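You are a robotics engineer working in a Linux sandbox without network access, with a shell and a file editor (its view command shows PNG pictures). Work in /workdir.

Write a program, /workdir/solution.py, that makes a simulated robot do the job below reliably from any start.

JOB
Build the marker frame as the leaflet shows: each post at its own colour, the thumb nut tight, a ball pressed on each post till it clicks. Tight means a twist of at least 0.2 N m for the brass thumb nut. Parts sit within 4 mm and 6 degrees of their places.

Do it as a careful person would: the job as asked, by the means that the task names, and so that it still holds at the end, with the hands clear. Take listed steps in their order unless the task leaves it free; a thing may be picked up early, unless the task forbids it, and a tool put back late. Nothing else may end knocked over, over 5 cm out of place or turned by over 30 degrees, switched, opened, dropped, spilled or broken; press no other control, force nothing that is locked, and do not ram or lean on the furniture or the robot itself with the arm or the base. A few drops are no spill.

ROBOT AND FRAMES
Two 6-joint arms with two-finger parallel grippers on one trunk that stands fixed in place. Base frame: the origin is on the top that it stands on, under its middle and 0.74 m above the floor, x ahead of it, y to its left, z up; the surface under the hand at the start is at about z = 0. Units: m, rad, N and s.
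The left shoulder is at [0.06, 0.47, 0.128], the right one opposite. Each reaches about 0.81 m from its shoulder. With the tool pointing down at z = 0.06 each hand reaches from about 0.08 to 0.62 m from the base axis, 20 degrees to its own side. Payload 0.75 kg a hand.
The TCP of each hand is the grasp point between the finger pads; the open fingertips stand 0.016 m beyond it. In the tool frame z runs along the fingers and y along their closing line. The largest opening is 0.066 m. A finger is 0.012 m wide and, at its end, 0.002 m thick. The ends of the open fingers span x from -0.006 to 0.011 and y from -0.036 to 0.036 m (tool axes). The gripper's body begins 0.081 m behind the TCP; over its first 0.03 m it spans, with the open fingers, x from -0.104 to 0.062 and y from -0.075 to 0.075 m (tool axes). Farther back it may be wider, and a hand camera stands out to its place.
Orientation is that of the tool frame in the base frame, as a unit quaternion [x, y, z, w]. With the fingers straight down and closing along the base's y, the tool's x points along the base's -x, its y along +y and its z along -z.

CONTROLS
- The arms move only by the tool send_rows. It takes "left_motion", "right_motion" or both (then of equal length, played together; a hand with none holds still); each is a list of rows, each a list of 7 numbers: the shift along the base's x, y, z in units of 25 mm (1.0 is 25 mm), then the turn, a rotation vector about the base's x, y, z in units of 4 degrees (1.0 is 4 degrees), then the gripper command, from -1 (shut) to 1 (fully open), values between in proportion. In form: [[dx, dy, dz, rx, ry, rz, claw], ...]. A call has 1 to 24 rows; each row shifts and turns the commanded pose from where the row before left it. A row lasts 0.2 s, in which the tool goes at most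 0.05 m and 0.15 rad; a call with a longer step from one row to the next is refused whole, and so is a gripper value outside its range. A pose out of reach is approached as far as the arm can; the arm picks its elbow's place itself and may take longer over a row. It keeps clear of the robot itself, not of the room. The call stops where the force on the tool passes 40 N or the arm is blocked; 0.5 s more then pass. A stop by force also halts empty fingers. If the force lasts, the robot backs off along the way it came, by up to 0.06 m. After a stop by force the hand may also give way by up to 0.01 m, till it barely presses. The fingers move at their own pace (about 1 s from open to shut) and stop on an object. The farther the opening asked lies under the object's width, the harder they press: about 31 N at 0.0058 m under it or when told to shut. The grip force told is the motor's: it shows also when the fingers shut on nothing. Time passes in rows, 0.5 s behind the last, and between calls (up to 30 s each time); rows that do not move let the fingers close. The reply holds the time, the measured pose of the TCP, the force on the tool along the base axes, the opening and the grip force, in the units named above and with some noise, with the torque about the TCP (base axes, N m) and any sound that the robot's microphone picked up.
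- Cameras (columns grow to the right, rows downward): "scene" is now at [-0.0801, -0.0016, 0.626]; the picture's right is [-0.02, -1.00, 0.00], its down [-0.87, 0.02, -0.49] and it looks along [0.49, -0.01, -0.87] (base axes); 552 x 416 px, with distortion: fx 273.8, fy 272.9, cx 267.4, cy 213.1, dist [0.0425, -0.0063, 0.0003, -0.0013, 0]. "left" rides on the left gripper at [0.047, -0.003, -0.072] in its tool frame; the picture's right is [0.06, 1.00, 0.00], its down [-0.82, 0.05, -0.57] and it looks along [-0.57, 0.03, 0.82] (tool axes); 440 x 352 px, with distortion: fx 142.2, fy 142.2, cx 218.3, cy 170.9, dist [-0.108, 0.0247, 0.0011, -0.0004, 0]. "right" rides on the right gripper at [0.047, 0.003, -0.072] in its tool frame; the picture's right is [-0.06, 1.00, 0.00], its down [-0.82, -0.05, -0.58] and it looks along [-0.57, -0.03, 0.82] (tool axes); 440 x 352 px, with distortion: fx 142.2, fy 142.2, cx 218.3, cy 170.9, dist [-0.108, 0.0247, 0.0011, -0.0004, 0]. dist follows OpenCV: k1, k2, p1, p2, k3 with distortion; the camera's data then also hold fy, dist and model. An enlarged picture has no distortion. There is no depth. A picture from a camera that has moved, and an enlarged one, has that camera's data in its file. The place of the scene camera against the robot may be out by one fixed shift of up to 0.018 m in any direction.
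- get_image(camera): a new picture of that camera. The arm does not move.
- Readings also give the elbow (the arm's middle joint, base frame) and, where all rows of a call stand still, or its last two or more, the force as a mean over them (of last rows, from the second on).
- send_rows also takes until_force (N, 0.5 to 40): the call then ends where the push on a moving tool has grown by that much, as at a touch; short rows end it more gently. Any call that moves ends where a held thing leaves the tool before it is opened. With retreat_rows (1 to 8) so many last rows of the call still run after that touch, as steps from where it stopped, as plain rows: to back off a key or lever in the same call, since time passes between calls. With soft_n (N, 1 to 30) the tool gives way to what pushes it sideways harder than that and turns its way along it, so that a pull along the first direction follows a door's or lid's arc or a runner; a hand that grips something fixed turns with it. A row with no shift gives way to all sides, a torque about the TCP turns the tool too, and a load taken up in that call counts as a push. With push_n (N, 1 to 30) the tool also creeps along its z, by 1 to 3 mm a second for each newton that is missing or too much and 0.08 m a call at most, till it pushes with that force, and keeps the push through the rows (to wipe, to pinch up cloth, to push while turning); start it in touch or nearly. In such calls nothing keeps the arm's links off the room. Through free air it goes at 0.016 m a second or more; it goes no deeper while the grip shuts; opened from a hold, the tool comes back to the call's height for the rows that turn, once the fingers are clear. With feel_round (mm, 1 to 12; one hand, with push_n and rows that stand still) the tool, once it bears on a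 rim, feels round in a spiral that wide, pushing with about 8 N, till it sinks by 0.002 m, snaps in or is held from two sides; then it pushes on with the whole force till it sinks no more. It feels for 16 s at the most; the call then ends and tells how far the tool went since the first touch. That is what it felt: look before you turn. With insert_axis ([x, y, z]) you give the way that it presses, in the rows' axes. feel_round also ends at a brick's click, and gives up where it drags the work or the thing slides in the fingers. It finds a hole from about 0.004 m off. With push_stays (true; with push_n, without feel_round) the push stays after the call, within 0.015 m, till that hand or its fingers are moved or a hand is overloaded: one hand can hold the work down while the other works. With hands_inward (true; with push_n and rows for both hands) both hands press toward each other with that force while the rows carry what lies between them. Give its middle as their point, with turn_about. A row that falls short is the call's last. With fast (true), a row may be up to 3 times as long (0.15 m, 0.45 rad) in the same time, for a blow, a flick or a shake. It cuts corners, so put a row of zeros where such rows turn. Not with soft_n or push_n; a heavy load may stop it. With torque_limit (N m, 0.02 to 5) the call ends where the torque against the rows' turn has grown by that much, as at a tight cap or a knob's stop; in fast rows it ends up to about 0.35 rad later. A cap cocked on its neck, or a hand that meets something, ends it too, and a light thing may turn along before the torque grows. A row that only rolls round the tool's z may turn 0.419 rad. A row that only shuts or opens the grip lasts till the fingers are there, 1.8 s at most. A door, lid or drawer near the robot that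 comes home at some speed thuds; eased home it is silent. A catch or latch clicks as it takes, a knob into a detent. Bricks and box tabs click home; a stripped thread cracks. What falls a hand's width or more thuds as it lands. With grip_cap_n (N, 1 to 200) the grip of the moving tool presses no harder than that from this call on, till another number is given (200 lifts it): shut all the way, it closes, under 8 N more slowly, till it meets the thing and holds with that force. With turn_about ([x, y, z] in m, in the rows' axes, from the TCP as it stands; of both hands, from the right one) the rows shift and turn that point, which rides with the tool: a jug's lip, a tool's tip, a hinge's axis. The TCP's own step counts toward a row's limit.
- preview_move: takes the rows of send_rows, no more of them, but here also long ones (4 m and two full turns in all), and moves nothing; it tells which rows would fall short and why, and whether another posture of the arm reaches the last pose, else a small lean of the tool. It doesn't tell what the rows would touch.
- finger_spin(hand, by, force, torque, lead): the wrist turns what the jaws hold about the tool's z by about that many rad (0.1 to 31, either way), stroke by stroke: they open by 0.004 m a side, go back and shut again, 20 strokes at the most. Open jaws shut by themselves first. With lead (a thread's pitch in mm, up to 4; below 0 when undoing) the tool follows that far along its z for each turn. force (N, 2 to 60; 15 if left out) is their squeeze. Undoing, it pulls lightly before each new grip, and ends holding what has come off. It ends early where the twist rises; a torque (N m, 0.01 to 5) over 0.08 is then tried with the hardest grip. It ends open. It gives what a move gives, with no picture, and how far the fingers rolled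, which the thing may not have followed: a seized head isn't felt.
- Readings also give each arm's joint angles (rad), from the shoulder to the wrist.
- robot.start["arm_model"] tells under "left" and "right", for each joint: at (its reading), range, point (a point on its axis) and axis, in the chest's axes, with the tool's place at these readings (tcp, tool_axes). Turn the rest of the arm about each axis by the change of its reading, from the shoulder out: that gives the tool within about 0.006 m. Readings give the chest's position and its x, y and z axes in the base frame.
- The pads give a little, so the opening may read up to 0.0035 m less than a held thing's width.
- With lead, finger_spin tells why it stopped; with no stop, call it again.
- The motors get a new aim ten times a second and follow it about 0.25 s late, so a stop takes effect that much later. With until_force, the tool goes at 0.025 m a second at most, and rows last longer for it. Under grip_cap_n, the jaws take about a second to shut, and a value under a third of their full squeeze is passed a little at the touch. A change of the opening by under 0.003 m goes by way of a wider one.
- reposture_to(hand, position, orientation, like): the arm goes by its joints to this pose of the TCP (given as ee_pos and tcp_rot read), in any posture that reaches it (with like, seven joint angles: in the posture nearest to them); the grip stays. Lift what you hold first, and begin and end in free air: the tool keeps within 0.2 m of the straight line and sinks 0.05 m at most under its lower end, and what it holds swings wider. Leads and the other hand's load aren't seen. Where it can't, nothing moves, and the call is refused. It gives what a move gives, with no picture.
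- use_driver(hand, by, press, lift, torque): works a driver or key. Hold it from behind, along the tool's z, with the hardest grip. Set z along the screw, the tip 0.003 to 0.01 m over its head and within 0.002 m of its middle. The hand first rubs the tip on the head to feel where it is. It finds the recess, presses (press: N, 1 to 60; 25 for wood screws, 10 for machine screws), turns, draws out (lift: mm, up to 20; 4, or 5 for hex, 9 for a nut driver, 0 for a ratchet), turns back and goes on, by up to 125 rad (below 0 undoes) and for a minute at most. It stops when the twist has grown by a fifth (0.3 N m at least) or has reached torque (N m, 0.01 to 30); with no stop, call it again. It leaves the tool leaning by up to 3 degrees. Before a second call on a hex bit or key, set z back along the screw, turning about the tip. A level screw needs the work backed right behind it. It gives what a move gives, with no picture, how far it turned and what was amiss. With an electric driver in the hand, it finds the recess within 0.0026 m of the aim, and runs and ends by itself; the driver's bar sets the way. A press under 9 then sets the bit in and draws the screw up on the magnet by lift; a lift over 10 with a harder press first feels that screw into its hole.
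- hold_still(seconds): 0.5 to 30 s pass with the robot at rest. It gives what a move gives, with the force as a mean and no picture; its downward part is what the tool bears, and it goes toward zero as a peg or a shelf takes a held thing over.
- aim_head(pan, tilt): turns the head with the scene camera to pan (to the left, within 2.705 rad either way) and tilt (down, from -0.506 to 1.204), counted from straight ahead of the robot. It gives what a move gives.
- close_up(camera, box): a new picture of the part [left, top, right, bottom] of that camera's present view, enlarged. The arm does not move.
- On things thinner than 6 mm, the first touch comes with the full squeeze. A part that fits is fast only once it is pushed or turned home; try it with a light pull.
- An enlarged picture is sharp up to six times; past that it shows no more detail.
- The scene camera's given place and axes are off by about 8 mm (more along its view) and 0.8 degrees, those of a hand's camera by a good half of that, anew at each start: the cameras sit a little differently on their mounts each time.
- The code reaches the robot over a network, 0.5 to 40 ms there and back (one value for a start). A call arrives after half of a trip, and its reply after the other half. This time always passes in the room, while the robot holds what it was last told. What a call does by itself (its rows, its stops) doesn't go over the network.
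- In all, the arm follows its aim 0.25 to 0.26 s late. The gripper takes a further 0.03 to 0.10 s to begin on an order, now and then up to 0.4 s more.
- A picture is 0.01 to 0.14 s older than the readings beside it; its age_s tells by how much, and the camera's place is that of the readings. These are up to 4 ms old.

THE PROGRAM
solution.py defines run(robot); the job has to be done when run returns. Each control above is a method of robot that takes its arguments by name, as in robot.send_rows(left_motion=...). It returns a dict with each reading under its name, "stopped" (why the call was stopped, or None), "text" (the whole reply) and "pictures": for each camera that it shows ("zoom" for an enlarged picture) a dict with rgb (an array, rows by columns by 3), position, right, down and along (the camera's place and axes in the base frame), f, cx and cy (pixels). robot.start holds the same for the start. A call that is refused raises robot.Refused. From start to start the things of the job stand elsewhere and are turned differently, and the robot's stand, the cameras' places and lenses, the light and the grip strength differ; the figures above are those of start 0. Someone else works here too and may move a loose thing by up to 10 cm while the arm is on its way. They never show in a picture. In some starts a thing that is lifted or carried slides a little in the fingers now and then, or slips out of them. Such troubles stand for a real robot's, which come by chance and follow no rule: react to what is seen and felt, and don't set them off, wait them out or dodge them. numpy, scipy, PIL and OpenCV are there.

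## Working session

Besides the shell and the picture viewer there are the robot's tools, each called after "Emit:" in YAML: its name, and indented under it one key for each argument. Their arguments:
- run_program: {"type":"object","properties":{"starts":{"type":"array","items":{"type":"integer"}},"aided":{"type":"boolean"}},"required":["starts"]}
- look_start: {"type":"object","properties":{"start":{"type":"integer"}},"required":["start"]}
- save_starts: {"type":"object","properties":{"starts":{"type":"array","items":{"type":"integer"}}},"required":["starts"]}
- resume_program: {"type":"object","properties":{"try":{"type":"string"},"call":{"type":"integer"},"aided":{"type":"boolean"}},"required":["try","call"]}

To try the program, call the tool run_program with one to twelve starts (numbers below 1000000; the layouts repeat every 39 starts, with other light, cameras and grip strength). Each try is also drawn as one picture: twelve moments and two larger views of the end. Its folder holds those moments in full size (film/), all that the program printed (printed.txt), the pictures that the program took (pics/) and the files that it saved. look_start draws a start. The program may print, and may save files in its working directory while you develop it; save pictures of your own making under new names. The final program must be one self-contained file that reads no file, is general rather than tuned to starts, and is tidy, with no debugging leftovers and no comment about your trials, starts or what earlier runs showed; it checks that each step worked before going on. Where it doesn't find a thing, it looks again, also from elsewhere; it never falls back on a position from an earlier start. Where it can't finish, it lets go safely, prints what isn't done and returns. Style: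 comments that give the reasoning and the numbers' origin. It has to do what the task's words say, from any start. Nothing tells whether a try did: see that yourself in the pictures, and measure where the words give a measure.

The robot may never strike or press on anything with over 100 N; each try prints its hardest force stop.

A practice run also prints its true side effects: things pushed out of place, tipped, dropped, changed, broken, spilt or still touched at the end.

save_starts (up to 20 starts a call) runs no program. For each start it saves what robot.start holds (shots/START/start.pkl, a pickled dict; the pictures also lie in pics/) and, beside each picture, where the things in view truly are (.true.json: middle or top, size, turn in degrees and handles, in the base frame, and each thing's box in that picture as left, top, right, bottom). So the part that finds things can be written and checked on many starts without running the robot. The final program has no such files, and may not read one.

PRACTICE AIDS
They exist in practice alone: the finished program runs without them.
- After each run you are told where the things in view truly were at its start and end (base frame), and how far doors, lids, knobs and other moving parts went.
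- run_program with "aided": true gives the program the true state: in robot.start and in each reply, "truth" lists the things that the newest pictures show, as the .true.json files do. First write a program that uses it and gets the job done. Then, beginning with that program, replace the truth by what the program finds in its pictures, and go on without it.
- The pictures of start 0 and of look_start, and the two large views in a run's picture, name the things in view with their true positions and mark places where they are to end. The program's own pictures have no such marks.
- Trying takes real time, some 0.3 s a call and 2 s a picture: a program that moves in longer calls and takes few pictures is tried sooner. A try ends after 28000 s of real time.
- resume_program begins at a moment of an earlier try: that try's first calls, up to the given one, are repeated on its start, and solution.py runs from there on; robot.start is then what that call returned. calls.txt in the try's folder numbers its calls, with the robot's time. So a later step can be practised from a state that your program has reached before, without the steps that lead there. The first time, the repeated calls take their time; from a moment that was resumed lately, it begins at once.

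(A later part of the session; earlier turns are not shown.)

```bash
cd /workdir; cat src/h_job.py
```

```text
# -------------------------------------------------------------------- the job

HOVER = 20 * MM  # the height from which a hand takes its first close look
STROKE = 2.7  # the wrist rolls between this angle either way, 0.4 rad short of its limits
# Twists in N m: that the nut is down (it runs at 0.03), the most that it is given, and the one
# that it has to bear afterwards. The pads skid at about 0.01 for each newton of grip.
SNUG, FIRM, TIGHT = 0.12, 0.35, 0.22
# Where each attempt at a seat aims, in mm along the tool's x and y. A part enters from about
# 1.5 mm off, and the camera judges x worst, since it looks partly along it.
AIMS = [(0, 0), (0, 0), (1.5, 0), (-1.5, 0), (0, 1.2), (0, -1.2)]
TRIES = 8  # for each step


class Job:
    def __init__(self, robot):
        self.arms = [Arm(robot, side) for side in ("left", "right")]
        self.head, self.pan = Head(robot), robot.start["head pan, tilt"][0]
        self.table = Table(robot_body([arm.shoulder for arm in self.arms]))
        self.steps = leaflet()
        self.bar, self.nut = (step for step in self.steps if step.kind in ("bar", "nut"))
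        self.troubles = Setback, robot.Refused
        self.calibrated = self.tight = False
        self.shots = {arm: [finger_shot(arm)] for arm in self.arms}
        self.failed = []  # tool poses of grasps that went wrong

    # Getting one's bearings.

    def park(self):
        relief = self.table.relief()
        for arm in self.arms:
            if not arm.held and arm.jaws < arm.width - 2 * MM:  # shut on what it did not mean to take
                self.release(arm)
            park(arm, relief)

    def face_plate(self, pans):
        """Turns the head till it sees the plate, and returns the plate's pose in its camera."""
        for pan in pans:
            self.head.aim(pan)
            view = self.head.look()
            site = Survey(view).by_marks(self.table.site(), [], 30, doubts(4, 12, 2, 2))
            if site:
                self.head.gains = self.head.gains * white_balance(view, site)
                return inv(view.frame) @ site.frame
        raise Setback("the plate is not to be seen")

    def calibrate(self):
        """Brings both arms and all three cameras into one frame, with the plate as the gauge."""
        seen = self.face_plate([self.pan, self.pan + 0.6, self.pan - 0.6])
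        table, camera = self.table, self.head.camera
        table.plate = guess = flat(camera.frame @ seen)
        camera.frame = table.plate @ inv(seen)
        table.loose = []
        table.update(self.head.look())
        relief, sightings, mounts = table.relief(), [], {}
        for arm in self.arms:
            arm.offsets, arm.mount = np.zeros(6), arm.told_mount
            mounts[arm] = arm.mount
            for tool in viewpoints(arm, table.plate[:3, 3] + 30 * MM * EZ):
                travel(arm, tool, relief)
                if sighting := self.sight_plate(arm):
                    sightings.append(sighting)
                    table.plate, _ = calibrate(sightings, mounts, guess)
                self.shots[arm].append(finger_shot(arm))
            park(arm, relief)
            mounts[arm] = find_mount(arm, self.shots[arm] + [finger_shot(arm)])
        table.plate, misses = calibrate(sightings, mounts, guess) if sightings else (guess, [])
        agreed = [sighting[0] for sighting, miss in zip(sightings, misses) if miss < 3 * MM]
        camera.frame, table.loose = table.plate @ inv(seen), []
        unmoved = Fit([self.head.look()], table.site(), doubts(0.3, 0.3, 0.1, 0.1)).support > 0.5
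        if not unmoved or min(map(agreed.count, self.arms)) < 3:
            raise Setback("the cameras disagree on where the plate is")
        self.calibrated = True

    def sight_plate(self, arm):
        """A sighting for calibrate(); the arm may yet be off by several degrees."""
        site = self.table.site()
        views = arm.look(site.bounds(20))
        guesses = [site.at(nudged(site.frame, doubts(0, depth, 0, spin)))
                   for depth in (0, -20, 20) for spin in (0, -4, 4)]
        fit = locate(views, guesses, 56, 4, doubts(4, 12, 3, 3))
        fit = Fit(views, fit.thing, doubts(4, 8, 3, 3))
        if fit.support < 0.55:
            return None
        arm.gains = arm.gains * white_balance(views[0], fit.thing) ** 0.5
        return arm, arm.joints, inv(views[0].frame) @ fit.thing.frame

    def survey(self):
        """Looks the table over. A part that has left its seat has to be put there again."""
        table, view = self.table, self.head.look()
        table.update(view)
        for step in list(table.built):
            spare = (sum(thing.kind == step.kind for thing in table.loose)
                     - sum(other.kind == step.kind for other in self.remaining()))
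            if spare > 0:
                fit = Fit([view], table.seated(step), doubts(1, 1, 1, 1), [table.site(but=step)])
                if fit.support < 0.2 and -np.inf < fit.merit < -10 and step is not self.nut:
                    table.take_back(step)

    def search(self, kind):
        """Looks from above with the hands' cameras, for what the head cannot see."""
        table, relief = self.table, self.table.relief()
        for arm in self.arms:
            arm.jaws = WIDE
            for turn, reach in itertools.product((0.2, -0.3, -0.8, -1.3), (0.2, 0.36, 0.52)):
                spot = arm.shoulder * [1, 1, 0] + reach * heading(turn * np.sign(arm.shoulder[1]))
                cost, tool = overhead(arm, spot, relief)
                if cost < np.inf:
                    travel(arm, tool, relief)
                    table.discover(Survey(*arm.look(spot + CUBE * [0.15, 0.15, 0])))
                    if any(thing.kind == kind for thing in table.loose):
                        return park(arm, relief)
            park(arm, relief)
        raise Setback(f"no {kind} is to be found")

    # Handling a part.

    def plan(self, step):
        table = self.table
        if not any(thing.kind == step.kind for thing in table.loose):
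            self.search(step.kind)
        planners = {thing: Planner(self.arms, table.relief(but=thing), self.failed)
                    for thing in table.loose if thing.kind == step.kind}
        best = NO_MOVE
        for stops in range(4):
            if best.cost > (REGRASP + 4) * stops:
                for thing, planner in planners.items():
                    best = cheapest([best, planner.route(thing, table.seated(step).frame, stops, best.cost)])
        if not best.arm:
            raise Setback(f"no {step.kind} lies so that a hand can bring it to its place")
        return best

    def take(self, move):
        """Goes down on a part in two steps, looking before each, and lifts it."""
        arm, thing, table = move.arm, move.thing, self.table
        width, others = GRIPS[thing.kind].width * MM, table.things(but=thing)

        def grasp(seen, height=0.0):
            return shifted(thing.toward(seen.frame).frame @ inv(move.held.frame), EZ * height)

        arm.jaws = width + JAW_ROOM
        depth = thing.top - apply(grasp(thing), hand_cloud(arm.jaws))[:, 2].min()
        self.failed.append(grasp(thing))  # till it has proved good
        travel(arm, grasp(thing, depth + HOVER), table.relief())

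        table.loose.remove(thing)
        racked = thing.kind in POST_LENGTHS and tilt(thing.frame) < 45 * DEG
        guesses = [thing]
        if not racked and thing.kind != "bar":
            guesses += [other.resting(thing.footing) for other in rests(thing.kind)]
        far = arm.look(thing.bounds(18))
        fit = locate(far, guesses, 14, 2, doubts(2, 3, 3, 3), others, favour=UPRIGHT)
        if fit.support < 0.55:
            raise Setback(f"the {thing.kind} is not where it was seen")
        table.loose.append(fit.thing)
        if norm(swing(thing.axis, fit.thing.axis)) > 12 * DEG:
            self.failed.pop()
            raise Setback(f"the {thing.kind} lies otherwise than it seemed from afar")

        arm.home_in(grasp(fit.thing, max(depth - 30 * MM, 8 * MM)), 1.5)
        near = arm.look(fit.thing.bounds(12))
        seen = locate(near + far, [fit.thing], 6, 1, doubts(2, 2, 2, 2), others, axes=[EZ]).thing
        if Fit(near, seen, doubts(0.5, 0.5, 0.5, 0.5), others).support < 0.45:
            raise Setback(f"the {thing.kind} has moved")
        arm.home_in(grasp(seen), 1)
        held = seen.at(inv(arm.tool) @ seen.frame)
        arm.grip(0)
        table.loose.pop()
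        if abs(arm.width + 1.5 * MM - width) > 3.5 * MM:  # the pads give by up to 3.5 mm
            raise Setback(f"the fingers shut to {arm.width / MM:.0f} mm, which is no {thing.kind}")
        arm.held = centred(held)
        arm.lift(28 * MM)
        self.check_hold(arm, arm.look(arm.load.bounds(10)), 0)
        self.failed.pop()

    def check_hold(self, arm, views, caution):
        """Sees whether the part has slid between the pads, or swung about them.

        Edges behind it can pass for its own, so a change counts only if it
        fits better by the share `caution`.
        """
        tool, load, others = arm.tool, arm.load, [self.table.site()]
        guesses = [load.at(turned(load.frame, tool[:3, 1] * angle * DEG, apply(tool, PAD)))
                   for angle in sorted(range(-40, 41, 5), key=abs)]
        same = Fit(views, load, doubts(0.1, 0.1, 0.2, 0.2), others)
        fit = locate(views, guesses, 7.5, 1.5, doubts(1, 1, 3, 2), others,
                     axes=tool[:3, ::2].T, favour=0.05)
        if fit.support > 0.45 and fit.merit > same.merit + caution * same.count:
            arm.held = load.at(inv(tool) @ fit.thing.frame)
        elif same.support < 0.35:
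            raise Unclear(f"the {load.kind} is not to be made out in the fingers")

    def release(self, arm, least=0.0):
        arm.held = None
        arm.grip(max(arm.width, least) + JAW_ROOM)
        arm.lift(25 * MM)

    def set_down(self, arm, rest):
        """Leaves the held part on the table, turned as `rest` has it."""
        def tool():
            return arm.load.toward(rest).frame @ inv(arm.held.frame)
        travel(arm, shifted(rest, EZ * HOVER) @ inv(arm.held.frame), self.table.relief())
        with contextlib.suppress(Unclear):
            self.check_hold(arm, arm.look(arm.load.bounds(10)), 0.1)
        sunk = min(apply(tool(), hand_cloud(arm.width))[:, 2].min() - MM, 0)
        arm.home_in(shifted(tool(), EZ * (0.5 * MM - sunk)), 1.2, pace=4)
        self.table.loose.append(settled(arm.load))
        self.release(arm)

    def put_aside(self, arm):
        """Sets down a part that is held badly, to take it up anew."""
        relief = self.table.relief()
        spots = Planner([arm], relief, []).spots
        angles = (*steady_tilts(arm.held.kind), np.pi / DEG - tilt(arm.held.frame) / DEG)
        for angle in angles:
            move = cheapest((setting_down(Move(0, arm, None, arm.held), angle, spot, relief)
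                             for spot in spots), NO_MOVE)
            if move.cost < np.inf:
                return self.set_down(arm, move.rest)
        raise Setback(f"there is no room to set the {arm.held.kind} down")

    # Building.

    def sight_seat(self, arm, step, caution=0.25):
        """Measures the plate, and the held part, from where the hand is now."""
        table, site = self.table, self.table.site(but=step)
        mouth = table.seated(step, step.depth).place
        thing = arm.load if arm.held else table.seated(step)
        views = arm.look(site.bounds(), np.vstack([mouth + CUBE * 22 * MM, thing.bounds(8)]))
        if arm.held:
            self.check_hold(arm, views[1:], caution)
            thing = arm.load
        fit = locate(views, [site], 8, 2, doubts(2, 2, 1, 1), [thing])
        if fit.support < 0.45:
            raise Setback("the plate is not where it was seen")
        table.plate = fit.thing.frame
        if self.bar in table.built and step is not self.bar:
            self.measure_skew(views, [thing])
            table.plate = Fit(views, table.site(but=step), doubts(1, 1, 0.5, 0.5), [thing]).thing.frame
        return views

    def measure_skew(self, views, others):
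        table = self.table
        fit = Fit(views, table.seated(self.bar), doubts(0.4, 0.4, 0.2, 2),
                  [table.site(but=self.bar), *others])
        if fit.support > 0.4:
            table.skew = rotvec(inv(table.plate) @ fit.thing.frame)[2]

    def seat(self, arm, step):
        """Puts the held part in its place and lets go of it."""
        table, relief = self.table, self.table.relief()
        _, goal = placement(arm, arm.held, table.seated(step).frame, relief)
        goal = goal @ inv(arm.held.frame)
        # The first look is from above all that is built, in case the plate has been moved.
        height = max(step.depth, table.site().top - step.seat[2]) + HOVER
        travel(arm, raised(arm, goal, goal[2, 3] + height), relief)
        arm.heard = ""
        try:
            if not any(self.insert(arm, step, attempt) for attempt in range(len(AIMS))):
                raise Setback(f"the {step.kind} does not go in")
        except Setback:
            if arm.held and self.proud(arm, step) > step.depth - 2 * MM:
                raise
            # Lost over its seat, or partly in it and not to be torn out: see how it sits.
        if step.kind == "ball" and "snap" not in arm.heard:
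            table.loose.append(table.seated(step))
            self.release(arm)
            raise Setback("the ball has not clicked")
        table.built.append(step)
        self.release(arm)
        if step.kind != "ball":
            self.confirm(arm, step)

    def proud(self, arm, step):
        return (arm.load.place - self.table.seated(step).place)[2]

    def over_seat(self, arm, step, height):
        """The tool's pose with the held part at a height over its seat."""
        load = arm.load
        if step is self.nut:  # it is the wrist that has to be upright; the stud rights the nut
            load = load.toward(standing(load.place, -arm.tool[:3, 2]))
        return load.toward(self.table.seated(step, height).frame).frame @ inv(load.frame) @ arm.tool

    def insert(self, arm, step, attempt):
        """One attempt at lining the held part up and driving it home; if in vain, backs out."""
        if step is self.nut:
            arm.roll(-STROKE)
        self.sight_seat(arm, step, 0.05 if attempt else 0.2)
        arm.home_in(self.over_seat(arm, step, step.depth + 6 * MM), 1.5)
        self.sight_seat(arm, step)
        aside = arm.tool[:3, :2] @ AIMS[attempt] * [MM, MM, 0]
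        arm.home_in(shifted(self.over_seat(arm, step, step.depth + 2 * MM), aside), 0.8)
        arm.glide(shifted(self.over_seat(arm, step, step.depth - 3 * MM), aside), pace=2)
        if self.start_thread(arm, step) if step is self.nut else self.press_home(arm, step):
            return True
        arm.glide(self.over_seat(arm, step, step.depth + 12 * MM), pace=5)
        return False

    def press_home(self, arm, step):
        """Posts, bar and level slide in under 8 N, and a ball mostly clicks by then."""
        arm.press(8, rows=10)
        if step.kind in ("level", "bar"):  # feeling round would swing the others in the fingers
            if self.proud(arm, step) > 2 * MM:
                arm.press(9, feel_round=3)
        elif 2 * MM < self.proud(arm, step) < step.depth - 3 * MM:
            arm.press(10, rows=10)
        for force in (14, 20):
            if step.kind == "ball" and "snap" not in arm.heard and self.proud(arm, step) < 4 * MM:
                arm.press(force)
        sunk = self.proud(arm, step) < 2 * MM
        arm.press(1, rows=10)  # lets the arm's springs relax, or it would drop on opening
        return "snap" in arm.heard if step.kind == "ball" else sunk

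    def start_thread(self, arm, step):
        arm.glide(self.over_seat(arm, step, (THREAD - 2) * MM), pace=2)
        arm.roll(STROKE, torque_limit=SNUG)
        return self.proud(arm, step) < (THREAD + 2) * MM

    def confirm(self, arm, step):
        """Checks that a part is in its seat, or the nut on its thread; returns how proud it is."""
        table, slack = self.table, 2 + THREAD * (step is self.nut)
        views = self.sight_seat(arm, step)
        if step is self.bar:
            self.measure_skew(views, [])
        seated = table.seated(step)
        fit = locate(views[1:], [seated], step.depth / MM, 1, doubts(1, 1.5, 1.5, 1),
                     [table.site(but=step)], axes=[EZ])
        off = fit.thing.place - seated.place
        if (fit.support < 0.4 or norm(off[:2]) > 3 * MM or off[2] > slack * MM
                or tilt(fit.thing.frame) > 6 * DEG
                or step is self.bar and abs(table.skew) > 2 * DEG):  # 3.3 mm at its far socket
            table.take_back(step)
            table.loose.append(fit.thing)
            raise Setback(f"the {step.kind} does not sit right")
        return off[2]

    def tighten(self):
        """Runs the nut down stroke by stroke with the wrist, then twists it home."""
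        arm = min(self.arms, key=lambda arm: strain(arm, self.pinch(arm, 0, 0)))
        arm.jaws = GRIPS["nut"].width * MM + JAW_ROOM
        travel(arm, self.pinch(arm, 0, 35 * MM), self.table.relief())
        for _ in range(12):  # the thread is 6 turns long, and a stroke 0.86 of one
            if self.stroke(arm, -STROKE, STROKE, SNUG) and (
                    self.stroke(arm, 0, 0.79, FIRM) or self.stroke(arm, 0, 0.7, TIGHT, pace=0.04)):
                break
        else:
            raise Setback("the nut does not come tight")
        if self.confirm(arm, self.nut) > 2 * MM:
            raise Setback("the nut binds before it is down")
        self.tight = True

    def pinch(self, arm, roll, proud):
        """The tool's pose around the nut, with the last joint at an angle."""
        nut = self.table.seated(self.nut, proud).frame
        joints = arm.inverse(nut @ pointing_down(EZ * (10 * MM + PAD), 0))
        return arm.forward(np.r_[joints[:5], roll + arm.offsets[5]])

    def stroke(self, arm, start, end, torque, pace=0.4):
        """Turns the nut between two angles of the wrist; tells whether it bore that torque.

        The wrist winds back above the nut, since a fingertip would drag the bar round.
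        """
        arm.roll(start)
        proud = np.clip(self.confirm(arm, self.nut), 0, THREAD * MM)
        # A long stroke needs the nut on the wrist's axis, a hard one in the middle of the pads.
        arm.home_in(self.pinch(arm, start, proud) @ pose(-EX * PAD * (torque > SNUG)), 1)
        arm.grip(0)
        if arm.width < 20 * MM:
            raise Setback("the fingers miss the nut")
        arm.lift(-MM)  # the arm creeps on the way that it last went
        stopped = arm.roll(end, pace, torque_limit=torque)
        self.release(arm, GRIPS["nut"].width * MM)
        return "torque" in str(stopped)

    # The course of the job.

    def remaining(self):
        return [step for step in self.steps if step not in self.table.built]

    def undone(self):
        return [step.name for step in self.remaining()] + ["tightening the nut"] * (not self.tight)

    def advance(self, setbacks):
        """Does the next thing that there is to do, after so many setbacks at it."""
        table = self.table
        for thing in table.loose[:]:  # a nut on the thread cannot be picked up again
            if thing.kind == "nut" and norm(thing.place - table.seated(self.nut, 3 * MM).place) < 5 * MM:
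                table.loose.remove(thing)
                table.built.append(self.nut)
        if table.built[-1:] == [self.nut] and not self.tight and setbacks < TRIES / 2:
            return self.tighten()
        step = self.remaining()[0]
        arm = next((arm for arm in self.arms if arm.held), None)
        if arm and (setbacks % 2 == 0 or arm.held.kind != step.kind):
            return self.put_aside(arm)
        if not arm:
            if setbacks % 3 == 2:  # the head may be mistaken, so the hands look for themselves
                table.loose = [thing for thing in table.loose if thing.kind != step.kind]
            move = self.plan(step)
            self.take(move)
            if move.rest is not None:
                return self.set_down(move.arm, move.rest)
            arm = move.arm
        cost, _ = placement(arm, arm.held, table.seated(step).frame, table.relief())
        if cost + awkwardness(arm.held) == np.inf:
            return self.put_aside(arm)
        return self.seat(arm, step)

    def build(self):
        setbacks = collections.Counter()
        for _ in range(120):  # a smooth run takes about 20 rounds
            stage = self.calibrated, len(self.table.built), self.tight
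            try:
                self.park()
                if not self.calibrated:
                    self.calibrate()
                self.survey()
                if not self.remaining():
                    return
                self.advance(setbacks[stage])
            except self.troubles as why:
                print(f"Setback: {why}")
                setbacks[stage] += 1
                if setbacks[stage] >= TRIES:
                    return

    def wind_up(self):
        """Sets down what a hand still holds, clears the hands and reports."""
        for _ in range(3):
            try:
                for arm in self.arms:
                    if arm.held:
                        self.put_aside(arm)
                self.park()
                break
            except self.troubles as why:
                print(f"Setback: {why}")
        print("Not done: " + "; ".join(self.undone()) if self.undone() else "The marker frame is built.")
```

```bash
cd /workdir; cat src/e_planning.py; cat src/d_arm.py
```

```text
# ------------------------------------------------------------------- planning

def cloud(x, y, z, step):
    """Points that fill a box given in mm."""
    ticks = [np.linspace(a, b, int(np.ceil(abs(b - a) / step)) + 1) for a, b in (x, y, z)]
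    return np.array(list(itertools.product(*ticks))) * MM


def filled(thing, margin):
    """Points that fill a thing's bounding box, grown by `margin` mm."""
    corners = thing.at(pose()).bounds(margin) / MM
    return apply(thing.frame, cloud(*zip(corners[0], corners[-1]), 15))


@functools.cache
def hand_cloud(opening):
    """Points on the hand in the tool's frame. The body's spans are those of its data sheet."""
    half, points = opening / 2 / MM, []
    for z in np.arange(16, -81, -6):
        front, back, thick = (np.interp(z, (-50, -16, 16), sizes)
                              for sizes in ((26, 14.5, 8.3), (-26, -13.4, -1.7), (22, 16.5, 2)))
        points += [cloud((back, front), (side * half, side * (half + thick)), (z, z), 9)
                   for side in (1, -1)]
    return np.vstack([*points,
                      cloud((32, 62), (-15, 15), (-68, -81), 10),  # camera
                      cloud((-35, 35), (-75, 75), (-81, -111), 12),  # rail
                      cloud((-104, 62), (-30, 30), (-81, -111), 12),  # bracket
                      cloud((-45, 45), (-45, 45), (-111, -240), 30)])  # motor and wrist


SIGHT_LINE = np.linspace((47, 0, -72), (12, 0, -4), 20) * MM  # from a hand's camera to its fingertips


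class Relief:
    """The height of whatever stands on the table, as a map of 2 mm cells.

    The hand always comes and goes vertically, so a pose that clears the map
    can also be approached and left.
    """
    CELL, CORNER, SHAPE = 2 * MM, np.array([-0.2, -0.9]), (450, 900)

    def __init__(self, things, clutter):
        heights = clutter.copy()
        for thing in things:
            cells = np.array(self.cells(thing.bounds(2)))
            window = tuple(slice(low, high + 1) for low, high in zip(cells.min(1), cells.max(1)))
            ground = self.ground(window)
            eye = np.array([*thing.place[:2], 100.0])  # so far up that the rays are vertical
            tops = eye[2] - thing.hit(eye, unit(ground.reshape(-1, 3) - eye))
            heights[window] = np.maximum(heights[window], tops.reshape(ground.shape[:2]))
        self.bare, self.tight, self.roomy = heights, grown(heights, 1), grown(heights, 6)

    @classmethod
    def ground(cls, window=np.s_[:450, :900]):
        flat = np.moveaxis(np.mgrid[window], 0, -1) * cls.CELL + cls.CORNER
        return np.dstack([flat, np.zeros(flat.shape[:2])])

    @classmethod
    def cells(cls, points):
        cells = np.rint((points[..., :2] - cls.CORNER) / cls.CELL).astype(int)
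        return tuple(np.moveaxis(np.clip(cells, 0, np.array(cls.SHAPE) - 1), -1, 0))

    def clearance(self, points):
        """The least height of the points over the map, and over all within 12 mm of them."""
        cells = self.cells(points)
        return (points[:, 2] - self.tight[cells]).min(), (points[:, 2] - self.roomy[cells]).min()

    def crowding(self, arm, tool, hand):
        """A cost for things near the hand's points or in its camera's way; infinite if they touch."""
        points, sight = apply(tool, hand), apply(tool, SIGHT_LINE)
        cells = self.cells(points)
        if np.any(points[:, 2] < self.tight[cells]) or (room := leeway(arm, tool, hand)) < -10 * MM:
            return np.inf
        return (0.3 * np.sqrt(np.sum(points[:, 2] < self.roomy[cells] + 10 * MM))
                + 2 * np.any(sight[:, 2] < self.tight[self.cells(sight)])
                + 40 * ramp(room / MM, 10, -10) ** 2)


def leeway(arm, tool, hand):
    """How far the hand's points keep from the zone around its base that the arm will not enter.

    Previews show that zone as 116 mm in radius, give or take 8, and 83 mm
    high. The arm goes by its joints as they are read.
    """
    points = apply(arm.forward(arm.inverse(tool) - arm.offsets), hand)
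    return np.maximum(norm((points - arm.shoulder)[:, :2]) - 116 * MM, points[:, 2] - 83 * MM).min()


def grown(image, cells):
    return cv2.dilate(image, cv2.getStructuringElement(cv2.MORPH_ELLIPSE, (2 * cells + 1,) * 2))


def strain(arm, tool):
    """A cost for a pose near the arm's limits or its singular postures; infinite beyond them.

    With the elbow at 0.55 rad, 9 mm of reach are left for corrections.
    """
    joints = arm.inverse(tool)
    low, high = arm.limits + arm.offsets
    room = np.minimum(joints - np.maximum(low + 0.1, [-2.2, -1.2, 0.55, -1.9, 0.35, -3]),
                      np.minimum(high - 0.1, [2.2, 1.2, 2.8, 1.9, 3, 3]) - joints)
    if room.min() < 0:
        return np.inf
    return np.sum(ramp(room, 0.4, 0) ** 2) * 2 + 0.5 * joints[3] ** 2 + 0.03 * joints[5] ** 2


def sweep(arm, start, end):
    """Joint angles between two postures, at most 30 mm and 0.1 rad of the tool apart."""
    tools = [arm.forward(joints) for joints in np.linspace(start, end, 9)]
    steps = np.array([gap(a, b) for a, b in zip(tools, tools[1:])])
    count = int(8 * max(norm(steps[:, :3]).max() / (30 * MM), norm(steps[:, 3:]).max() / 0.1)) + 1
    return np.linspace(start, end, count + 1)[1:]


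def raised(arm, tool, height):
    """The pose lifted to a height, and drawn toward the shoulder as far as elbow and wrist need."""
    tool = shifted(tool, EZ * max(height - tool[2, 3], 0))
    inward = unit((arm.shoulder - tool[:3, 3] + arm.hand * tool[:3, 2]) * [1, 1, 0])
    for _ in range(60):
        joints = arm.inverse(tool)
        if joints[2] > 0.55 and joints[4] - arm.offsets[4] < arm.limits[1, 4] - 0.03:
            break
        tool = shifted(tool, 2 * MM * inward)
    return tool


def tucked(arm, waist):
    """The posture with the hand 0.25 m out and 0.25 m up, above everything on the table."""
    return arm.inverse(pointing_down(arm.shoulder * [1, 1, 0] + 0.25 * (heading(waist) + EZ), waist))


def travel(arm, goal, relief):
    """Up, across and down to a pose, no higher than it takes to pass 20 mm over everything."""
    points = hand_cloud(max(arm.jaws, arm.width))
    if arm.held:
        points = np.vstack([points, filled(arm.held, 5)])
    start = arm.tool
    for height in np.arange(max(start[2, 3], goal[2, 3]), 0.26, 15 * MM).tolist() + [None]:
        first, last = (raised(arm, end, height or 0.22) for end in (start, goal))
        stops = [arm.inverse(first), arm.inverse(last)]
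        # A wide swing at full reach would pass over what stands beside the job.
        if height is None or stops[0][0] * stops[1][0] < 0:
            stops[1:1] = [tucked(arm, stop[0]) for stop in stops]
        across = np.vstack([sweep(arm, a, b) for a, b in zip(stops, stops[1:])])
        fine = np.vstack([np.linspace(a, b, 4) for a, b in zip([stops[0], *across], across)])
        if all(min(relief.clearance(apply(tool, points))[1], leeway(arm, tool, points)) > 20 * MM
               for tool in map(arm.forward, fine)):
            break
    arm.follow(np.vstack([arm.line(start, first, 20), across, arm.line(last, goal, 20)]))
    arm.rebase()
    if norm(gap(arm.tool, goal)[:3]) > 4 * MM:
        arm.home_in(goal, 3)


def park(arm, relief):
    """Clears the job and the head's view: an empty hand swings out to its own side as well."""
    goal = arm.forward(tucked(arm, arm.joints[0] if arm.held else np.sign(arm.shoulder[1]) * 1.1))
    if norm(gap(arm.tool, goal)[:3]) > 30 * MM:
        travel(arm, goal, relief)


def overhead(arm, spot, relief):
    """The cheapest (cost, pose) 0.22 m up from which the hand's camera looks down on a spot."""
    ways = []
    for yaw, lean, _ in USUAL:
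        tool = pointing_down(spot, yaw, lean)
        sight = (tool @ arm.mount)[:3, 2]
        tool = shifted(tool, 0.22 * sight / sight[2])
        ways.append((strain(arm, tool) + relief.crowding(arm, tool, hand_cloud(WIDE))
                     + 8 * norm(sight[:2]) ** 2, tool))
    return cheapest(ways)


Move = collections.namedtuple("Move", "cost arm thing held rest", defaults=[None] * 4)
NO_MOVE = Move(np.inf)
YAWS = np.arange(-180, 180, 15) * DEG
LEANS = np.array([-45, -38, -25, -12, 0, 12, 22, 32, 42, 50]) * DEG
# The hand's yaw, lean and sideways slant for a grasp: the usual ones, and those for a tight corner.
USUAL = list(itertools.product(YAWS, LEANS, [0]))
CRAMPED = list(itertools.product([*YAWS, *YAWS + 7.5 * DEG], LEANS, np.arange(-16, 17, 8) * DEG))
JAW_ROOM = 14 * MM  # by so much the jaws are wider than a thing while they come and go
PAD = np.array([2.5, 0, 10.5]) * MM  # the spot between the pads that a thing is pinched at
REGRASP = 5  # the cost of setting a thing down and taking it up again


def cheapest(ways, default=None):
    return min(ways, key=lambda way: way[0], default=default)


def grasps(arm, thing, relief, failed, angles):
    """The cheapest Move for each distinct way of holding a thing.

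    Tool poses near `failed` ones cost more, so that a retry differs.
    """
    grip, corners, found = GRIPS[thing.kind], thing.corners, {}
    hand = hand_cloud(grip.width * MM + JAW_ROOM)
    for (rank, spot), (yaw, lean, slant) in itertools.product(enumerate(grip.spots), angles):
        turn = pointing_down(thing.place, yaw, lean)[:3, :3]
        if thing.kind == "bar":
            closing = thing.frame[:3, 1] * np.sign(turn[:, 1] @ thing.frame[:3, 1])
        else:
            closing = unit(turn[:, 1] - (turn[:, 1] @ thing.axis) * thing.axis)
        if closing @ turn[:, 1] < np.cos(14 * DEG) or slant and thing.kind in POST_LENGTHS:
            continue
        turn = rot(swing(turn[:, 1], closing)) @ turn @ rot(EX * slant)
        pad = PAD * EZ if thing.kind == "nut" and not lean else PAD  # on the wrist's axis
        tool = pose(apply(thing.frame, np.multiply(spot, MM)) - turn @ pad, turn)
        cost = strain(arm, tool) + strain(arm, shifted(tool, 30 * MM * EZ))
        # The bar's raised end could come right before the camera.
        if cost < np.inf and norm(corners - apply(tool, SIGHT_LINE[0])).min() > 30 * MM:
            # A thin or low thing is pinched a little above its spot, to spare the table.
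            rise = np.clip(1.5 * MM - relief.clearance(apply(tool, hand))[0], 0, 4 * MM)
            tool = shifted(tool, rise * EZ)
            cost += relief.crowding(arm, tool, hand) + 2 * rank + 0.5 * rise / MM
            cost += lean ** 2 + 12 * abs(slant)
            for miss in (gap(tool, other) for other in failed):
                cost += (norm(miss[:3]) < 20 * MM) * (1 + 2 * (norm(miss[3:]) < 40 * DEG))
            held = thing.at(inv(tool) @ thing.frame)
            way = rank, lean, slant == 0, held.frame[0, 0 if thing.kind == "bar" else 2] > -0.01
            found[way] = cheapest([found.get(way, NO_MOVE), Move(cost, arm, thing, held)])
    return sorted((move for move in found.values() if move.arm), key=lambda move: move.cost)


def centred(held):
    """A thing in the tool's frame, as the shut jaws leave it: midway between them, and
    square to them unless they have pinched it at a slant, by its edges."""
    spot = apply(held.frame, np.multiply(GRIPS[held.kind].spots[0], MM))
    if held.kind == "bar":
        turn = swing(held.frame[:3, 1], EY * np.sign(held.frame[1, 1]))
    else:
        turn = swing(held.axis, unit(held.axis * [1, 0, 1])) * (held.kind != "ball")
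    return held.at(shifted(turned(held.frame, turn * (norm(turn) < 6 * DEG), spot), -EY * spot[1]))


def placement(arm, held, goal, relief, on_table=False):
    """The cheapest (cost, pose) for a held thing, among the spins that its goal allows."""
    hand, best = hand_cloud(GRIPS[held.kind].width * MM + JAW_ROOM), (np.inf, goal)
    for spin in YAWS if on_table or held.kind != "bar" else [0]:
        frame = turned(goal, spin * EZ, apply(goal, held.solids[0].centre))
        tool = frame @ inv(held.frame)
        cost = strain(arm, tool) + strain(arm, shifted(tool, 30 * MM * EZ))
        if cost < best[0] and not (on_table and relief.roomy[relief.cells(filled(held.at(frame), 0))].any()):
            best = cheapest([best, (cost + relief.crowding(arm, tool, hand), frame)])
    return best


def awkwardness(held):
    """A cost for seating a part that is held so; infinite where it cannot be done."""
    lean = np.arctan2(-held.axis[0], -held.axis[2])
    slanted = abs(held.axis[1]) > np.sin(6 * DEG)
    # The nut has to turn about the wrist's axis, and the camera has to see a ball's stem.
    if {"nut": slanted or abs(lean) > 5 * DEG, "ball": lean < 0}.get(held.kind, slanted):
        return np.inf
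    return 4 * (lean - GRIPS[held.kind].lean * DEG) ** 2


def tipped(thing, angle, spot):
    """The thing tipped on to a tilt in degrees, the way that it leans, and resting on a spot."""
    axis = np.cos(angle * DEG) * EZ + np.sin(angle * DEG) * heading(np.arctan2(*thing.axis[1::-1]))
    return thing.at(turned(thing.frame, swing(thing.axis, axis), spot)).resting(spot)


# From so many degrees off a tilt, a squat part rocks into it, which spares the hand a steep lean.
ROCKING = {("nut", 0): 22, ("nut", 90): 6, ("level", 0): 22, ("level", 90): 15}


def setting_down(move, angle, spot, relief):
    """The Move continued to where the thing rests on the table, at a tilt in degrees."""
    thing = move.held.at(pointing_down(spot, 0) @ move.held.frame)
    lean = tilt(thing.frame) / DEG - angle
    angle += np.sign(lean) * np.clip(abs(lean) - 28, 0, ROCKING.get((thing.kind, angle), 0))
    goal = tipped(thing, angle, spot).frame
    cost, rest = placement(move.arm, move.held, goal, relief, on_table=True)
    return move._replace(cost=move.cost + cost, rest=rest)


def settled(thing):
    """A thing that is let go on the table, as it comes to rest."""
    angle = min(RESTS[thing.kind], key=lambda angle: abs(angle * DEG - tilt(thing.frame)))
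    return tipped(thing, angle, thing.footing * [1, 1, 0])


def steady_tilts(kind):
    """The tilts at which a part can be left on the table; a post would topple if stood up."""
    return RESTS[kind][kind in POST_LENGTHS:3]


class Planner:
    """Finds the first Move on a part's way to its seat.

    Where no arm can take it there at once, it is set down on the way: within
    the other arm's reach, or turned by the quarter turn that a wrist can lean.
    """

    def __init__(self, arms, relief, failed):
        self.arms, self.relief, self.failed = arms, relief, failed

    def spots(self):
        """Well spaced free places on the table, roomy ones that both arms reach first."""
        ground, spots = Relief.ground(), []
        room = cv2.distanceTransform(np.uint8(self.relief.bare <= 0), cv2.DIST_L2, 5) * Relief.CELL
        far = np.max([norm((ground - arm.shoulder)[..., :2]) for arm in self.arms], axis=0)
        rank = np.where((room > 28 * MM) & (ground[..., 0] > 0.06), far - 4 * np.minimum(room, 0.05), np.inf)
        while len(spots) < 14 and rank.min() < np.inf:
            spots.append(ground[np.unravel_index(rank.argmin(), rank.shape)])
            rank[norm(ground - spots[-1]) < 0.07] = np.inf
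        return spots

    @functools.lru_cache(maxsize=256)
    def moves(self, thing, thorough):
        """The ways to take a thing up; if `thorough`, odd ones too where no usual one is good."""
        arms = [arm for arm in self.arms if norm(thing.footing - arm.shoulder) < 0.81]
        for angles in (USUAL, CRAMPED)[:1 + thorough]:
            moves = [move for arm in arms for move in grasps(arm, thing, self.relief, self.failed, angles)]
            if cheapest(moves, NO_MOVE).cost < 8:
                break
        return moves

    def route(self, thing, seat, stops, bound=np.inf, first=True):
        """The cheapest way with at most so many stops, if it costs under `bound`."""
        moves, best = self.moves(thing, first), Move(bound)
        for move in moves:
            if (cost := move.cost + awkwardness(move.held)) < best.cost:
                cost += placement(move.arm, move.held, seat, self.relief)[0]
                best = cheapest([best, move._replace(cost=cost)])
        if not stops:
            return best
        # A stop leaves the thing more upright; only the first may just get it out of a tight place.
        now, tilts = tilt(thing.frame) / DEG, steady_tilts(thing.kind)
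        for angle in [tilts[0], *(angle for angle in tilts[1:] if angle < now + (15 if first else -15))]:
            ways = (cheapest((setting_down(move, angle, spot, self.relief) for move in moves
                              if move.cost + REGRASP < best.cost), NO_MOVE) for spot in self.spots)
            for way in itertools.islice((way for way in ways if way.cost < np.inf), 10 if stops == 1 else 4):
                if (cost := way.cost + REGRASP) + 1 < best.cost:
                    onward = self.route(settled(thing.at(way.rest)), seat, stops - 1, best.cost - cost - 1, False)
                    if onward.arm:
                        best = way._replace(cost=cost + onward.cost)
        return best


# ------------------------------------------------------------------- the arms

WIDE = 66 * MM
ROW_UNITS = np.array([25 * MM] * 3 + [4 * DEG] * 3)
CRANK = np.arctan2(0.06, 0.3)  # the elbow lies 0.06 m ahead of the 0.3 m upper arm's line
# Friction gives each joint a dead band. These are its half widths, measured by
# stepping to and fro, in rad; the shoulder's is per metre of reach.
DEAD_BAND = np.array([1.6, 23, 3.8, 1.4, 1.7, 1.6]) * 1e-3


class Setback(Exception):
    """A step did not go as planned, and the table has to be looked at anew."""


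class Unclear(Setback):
    """It is not known how a part sits in the fingers."""


def close_up(robot, camera, view, points, gains):
    """An enlarged picture that frames the points, as the camera's plain view has them."""
    pixels = np.clip(view.project(points), 0, view.size)
    low, high = pixels.min(0), pixels.max(0)
    size = view.size * np.clip(np.max((high - low) / view.size), 1 / 6, 1)
    corner = np.clip((low + high - size) / 2, 0, view.size - size)
    box = [int(round(edge)) for edge in (*corner, *(corner + size))]
    return View(robot.close_up(camera=camera, box=box)["pictures"]["zoom"], gains)


class Arm:
    """One arm. Poses are true ones: the read joints plus their calibrated offsets."""

    def __init__(self, robot, side):
        self.robot, self.side = robot, side
        model, chest = robot.start["arm_model"][side], np.array(robot.start["chest position"])
        chain = np.array([*model["point"][1::2], model["tcp"]]) + chest
        self.shoulder = chain[0]
        self.upper, self.fore, self.hand = norm(np.diff(chain, axis=0))
        self.limits = np.delete(model["range"], 2, axis=0).T + [[0.02], [-0.02]]  # lows, highs
        tool = pose(chain[-1], Rotation.from_matrix(np.transpose(model["tool_axes"])).as_matrix())
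        self.joints = self.aim = self.inverse(tool)  # as read, and as ordered
        self.offsets = np.zeros(6)
        self.camera = View(robot.start["pictures"][side])
        self.mount = self.told_mount = inv(tool) @ self.camera.frame
        self.gains = 1.0
        self.jaws = self.width = min(robot.start[side + "_gripper_width"], WIDE)  # ordered, and read
        self.held = None  # a thing in the tool's frame
        self.heard, self.upthrust = "", 0.0

    def forward(self, joints):
        waist = rot(EZ * joints[0])
        upper = waist @ rot(EY * (joints[1] + CRANK))
        fore = waist @ rot(EY * (joints[1] + joints[2]))
        turn = fore @ rot(EZ * joints[3]) @ rot(EY * joints[4]) @ rot(EZ * joints[5])
        links = self.upper * upper + self.fore * fore + self.hand * turn
        return pose(self.shoulder + links[:, 2], turn)

    def inverse(self, tool, least_bend=0.2):
        """Joint angles with the elbow up; out of reach, the arm comes out nearly straight."""
        wrist = tool[:3, 3] - self.hand * tool[:3, 2] - self.shoulder
        bend = np.arccos(np.clip((wrist @ wrist - self.upper ** 2 - self.fore ** 2)
                                 / (2 * self.upper * self.fore), -1, np.cos(least_bend)))
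        upper = np.arctan2(norm(wrist[:2]), wrist[2]) - np.arctan2(
            self.fore * np.sin(bend), self.upper + self.fore * np.cos(bend))
        waist = np.arctan2(wrist[1], wrist[0])
        rest = (rot(EZ * waist) @ rot(EY * (upper + bend))).T @ tool[:3, :3]
        return np.array([waist, upper - CRANK, bend + CRANK, np.arctan2(rest[1, 2], rest[0, 2]),
                         tilt(rest), np.arctan2(rest[2, 1], -rest[2, 0])])

    @property
    def tool(self):
        return self.forward(self.joints + self.offsets)

    @property
    def load(self):
        return self.held.at(self.tool @ self.held.frame)

    def band(self, joints):
        reach = norm((self.forward(joints)[:3, 3] - self.shoulder)[:2])
        return DEAD_BAND * [1, min(reach, 0.55), 1, 1, 1, 1]

    def read(self, reply):
        """Takes in a reply's readings. Returns why its call ended early, if it did."""
        turn = Rotation.from_quat(reply[self.side + "_tcp_rot"]).as_matrix()
        self.joints = self.inverse(pose(reply[self.side + "_ee_pos"], turn), least_bend=0)
        stopped = next((reply[key] for key in reply if "out of reach" in key), reply["stopped"])
        if stopped:
            self.aim = self.joints
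        self.width = reply[self.side + "_gripper_width"]
        self.upthrust = reply[self.side + "_ft_force"][2]
        self.heard += "".join(row for row in reply["text"].splitlines() if row.startswith("heard"))
        if self.held and self.width < 0.5 * GRIPS[self.held.kind].width * MM:
            kind, self.held = self.held.kind, None
            raise Setback(f"the fingers have lost the {kind}")
        return stopped

    def rebase(self, share=1.0, scatter=0.0):
        """Puts a miss that friction does not explain down to sag, so the next move makes it up."""
        lead, band = self.aim - self.joints, self.band(self.joints) + scatter
        self.aim = self.aim - share * (lead - np.clip(lead, -band, band))

    def send(self, steps, **options):
        """Sends steps of the tool, a row each. Returns why they were stopped, if they were."""
        rows = [[*map(float, step / ROW_UNITS), float(2 * self.jaws / WIDE - 1)] for step in steps]
        for first in range(0, len(rows), 24):
            motion = {self.side + "_motion": rows[first:first + 24]}
            try:
                reply = self.robot.send_rows(**motion, **options)
            except self.robot.Refused as why:
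                self.aim = self.joints
                raise Setback(f"a move of the {self.side} arm was refused: {why}") from why
            if stopped := self.read(reply):
                return stopped
        return None

    def follow(self, path):
        """Plays joint angles, a row each, leading every joint by its dead band."""
        last, lead, tools = self.joints, np.zeros(6), [self.forward(self.aim)]
        for joints in path - self.offsets:
            lead = np.clip(lead + (joints - last) / 1e-3, -1, 1)
            last, self.aim = joints, np.clip(joints + lead * self.band(joints), *self.limits)
            tools.append(self.forward(self.aim))
        stopped = self.send([gap(a, b) for a, b in zip(tools, tools[1:])])
        if stopped:
            raise Setback(f"the {self.side} arm was stopped: {stopped}")

    def line(self, start, goal, pace):
        """Joint angles along a straight line, `pace` mm or 5 degrees apart."""
        step = gap(start, goal)
        count = int(max(norm(step[:3]) / (pace * MM), norm(step[3:]) / (5 * DEG))) + 1
        return np.array([self.inverse(nudged(start, step * (i + 1) / count)) for i in range(count)])

    def glide(self, goal, pace=12):
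        self.follow(self.line(self.tool, goal, pace))

    def lift(self, height):
        self.glide(shifted(self.tool, EZ * height), pace=6)

    def home_in(self, goal, within, pace=8):
        """Goes straight to a pose in free air, and corrects till it is `within` so many mm.

        Every move lands about 0.5 mm off at random, so only part of a miss is made up.
        Friction alone reads as up to 7 N; at twice that the hand bears on something.
        """
        for _ in range(6):
            self.glide(goal, pace)
            if self.upthrust > 14:
                break
            self.rebase(0.6)
            if norm(gap(self.tool, goal)[:3] * [1, 1, 0.5]) < within * MM:
                break

    def press(self, force, rows=8, **options):
        self.send([np.zeros(6)] * rows, push_n=force, insert_axis=[0, 0, -1], **options)
        self.rebase()

    def roll(self, to, pace=0.4, **options):
        """Turns the last joint alone to an angle, `pace` rad a row at most."""
        angle = to - self.joints[5]
        count = int(abs(angle) / pace) + 1
        step = np.r_[0, 0, 0, self.forward(self.aim)[:3, 2] * angle / count]
        self.aim = self.aim + np.r_[np.zeros(5), angle]
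        return self.send([step] * count, **options)

    def grip(self, opening):
        self.jaws = min(opening, WIDE)
        self.send([np.zeros(6)])

    def look(self, *sights):
        """A picture for each set of points, enlarged to frame them."""
        self.read(self.robot.hold_still(seconds=0.5))  # the joints creep just after a move
        self.rebase(scatter=2e-3)
        self.camera.frame = self.tool @ self.mount
        views = [close_up(self.robot, self.side, self.camera, points, self.gains) for points in sights]
        for view in views:
            view.frame, view.riders = self.camera.frame, [fingers(self.width).at(inv(self.mount))]
        return views
```

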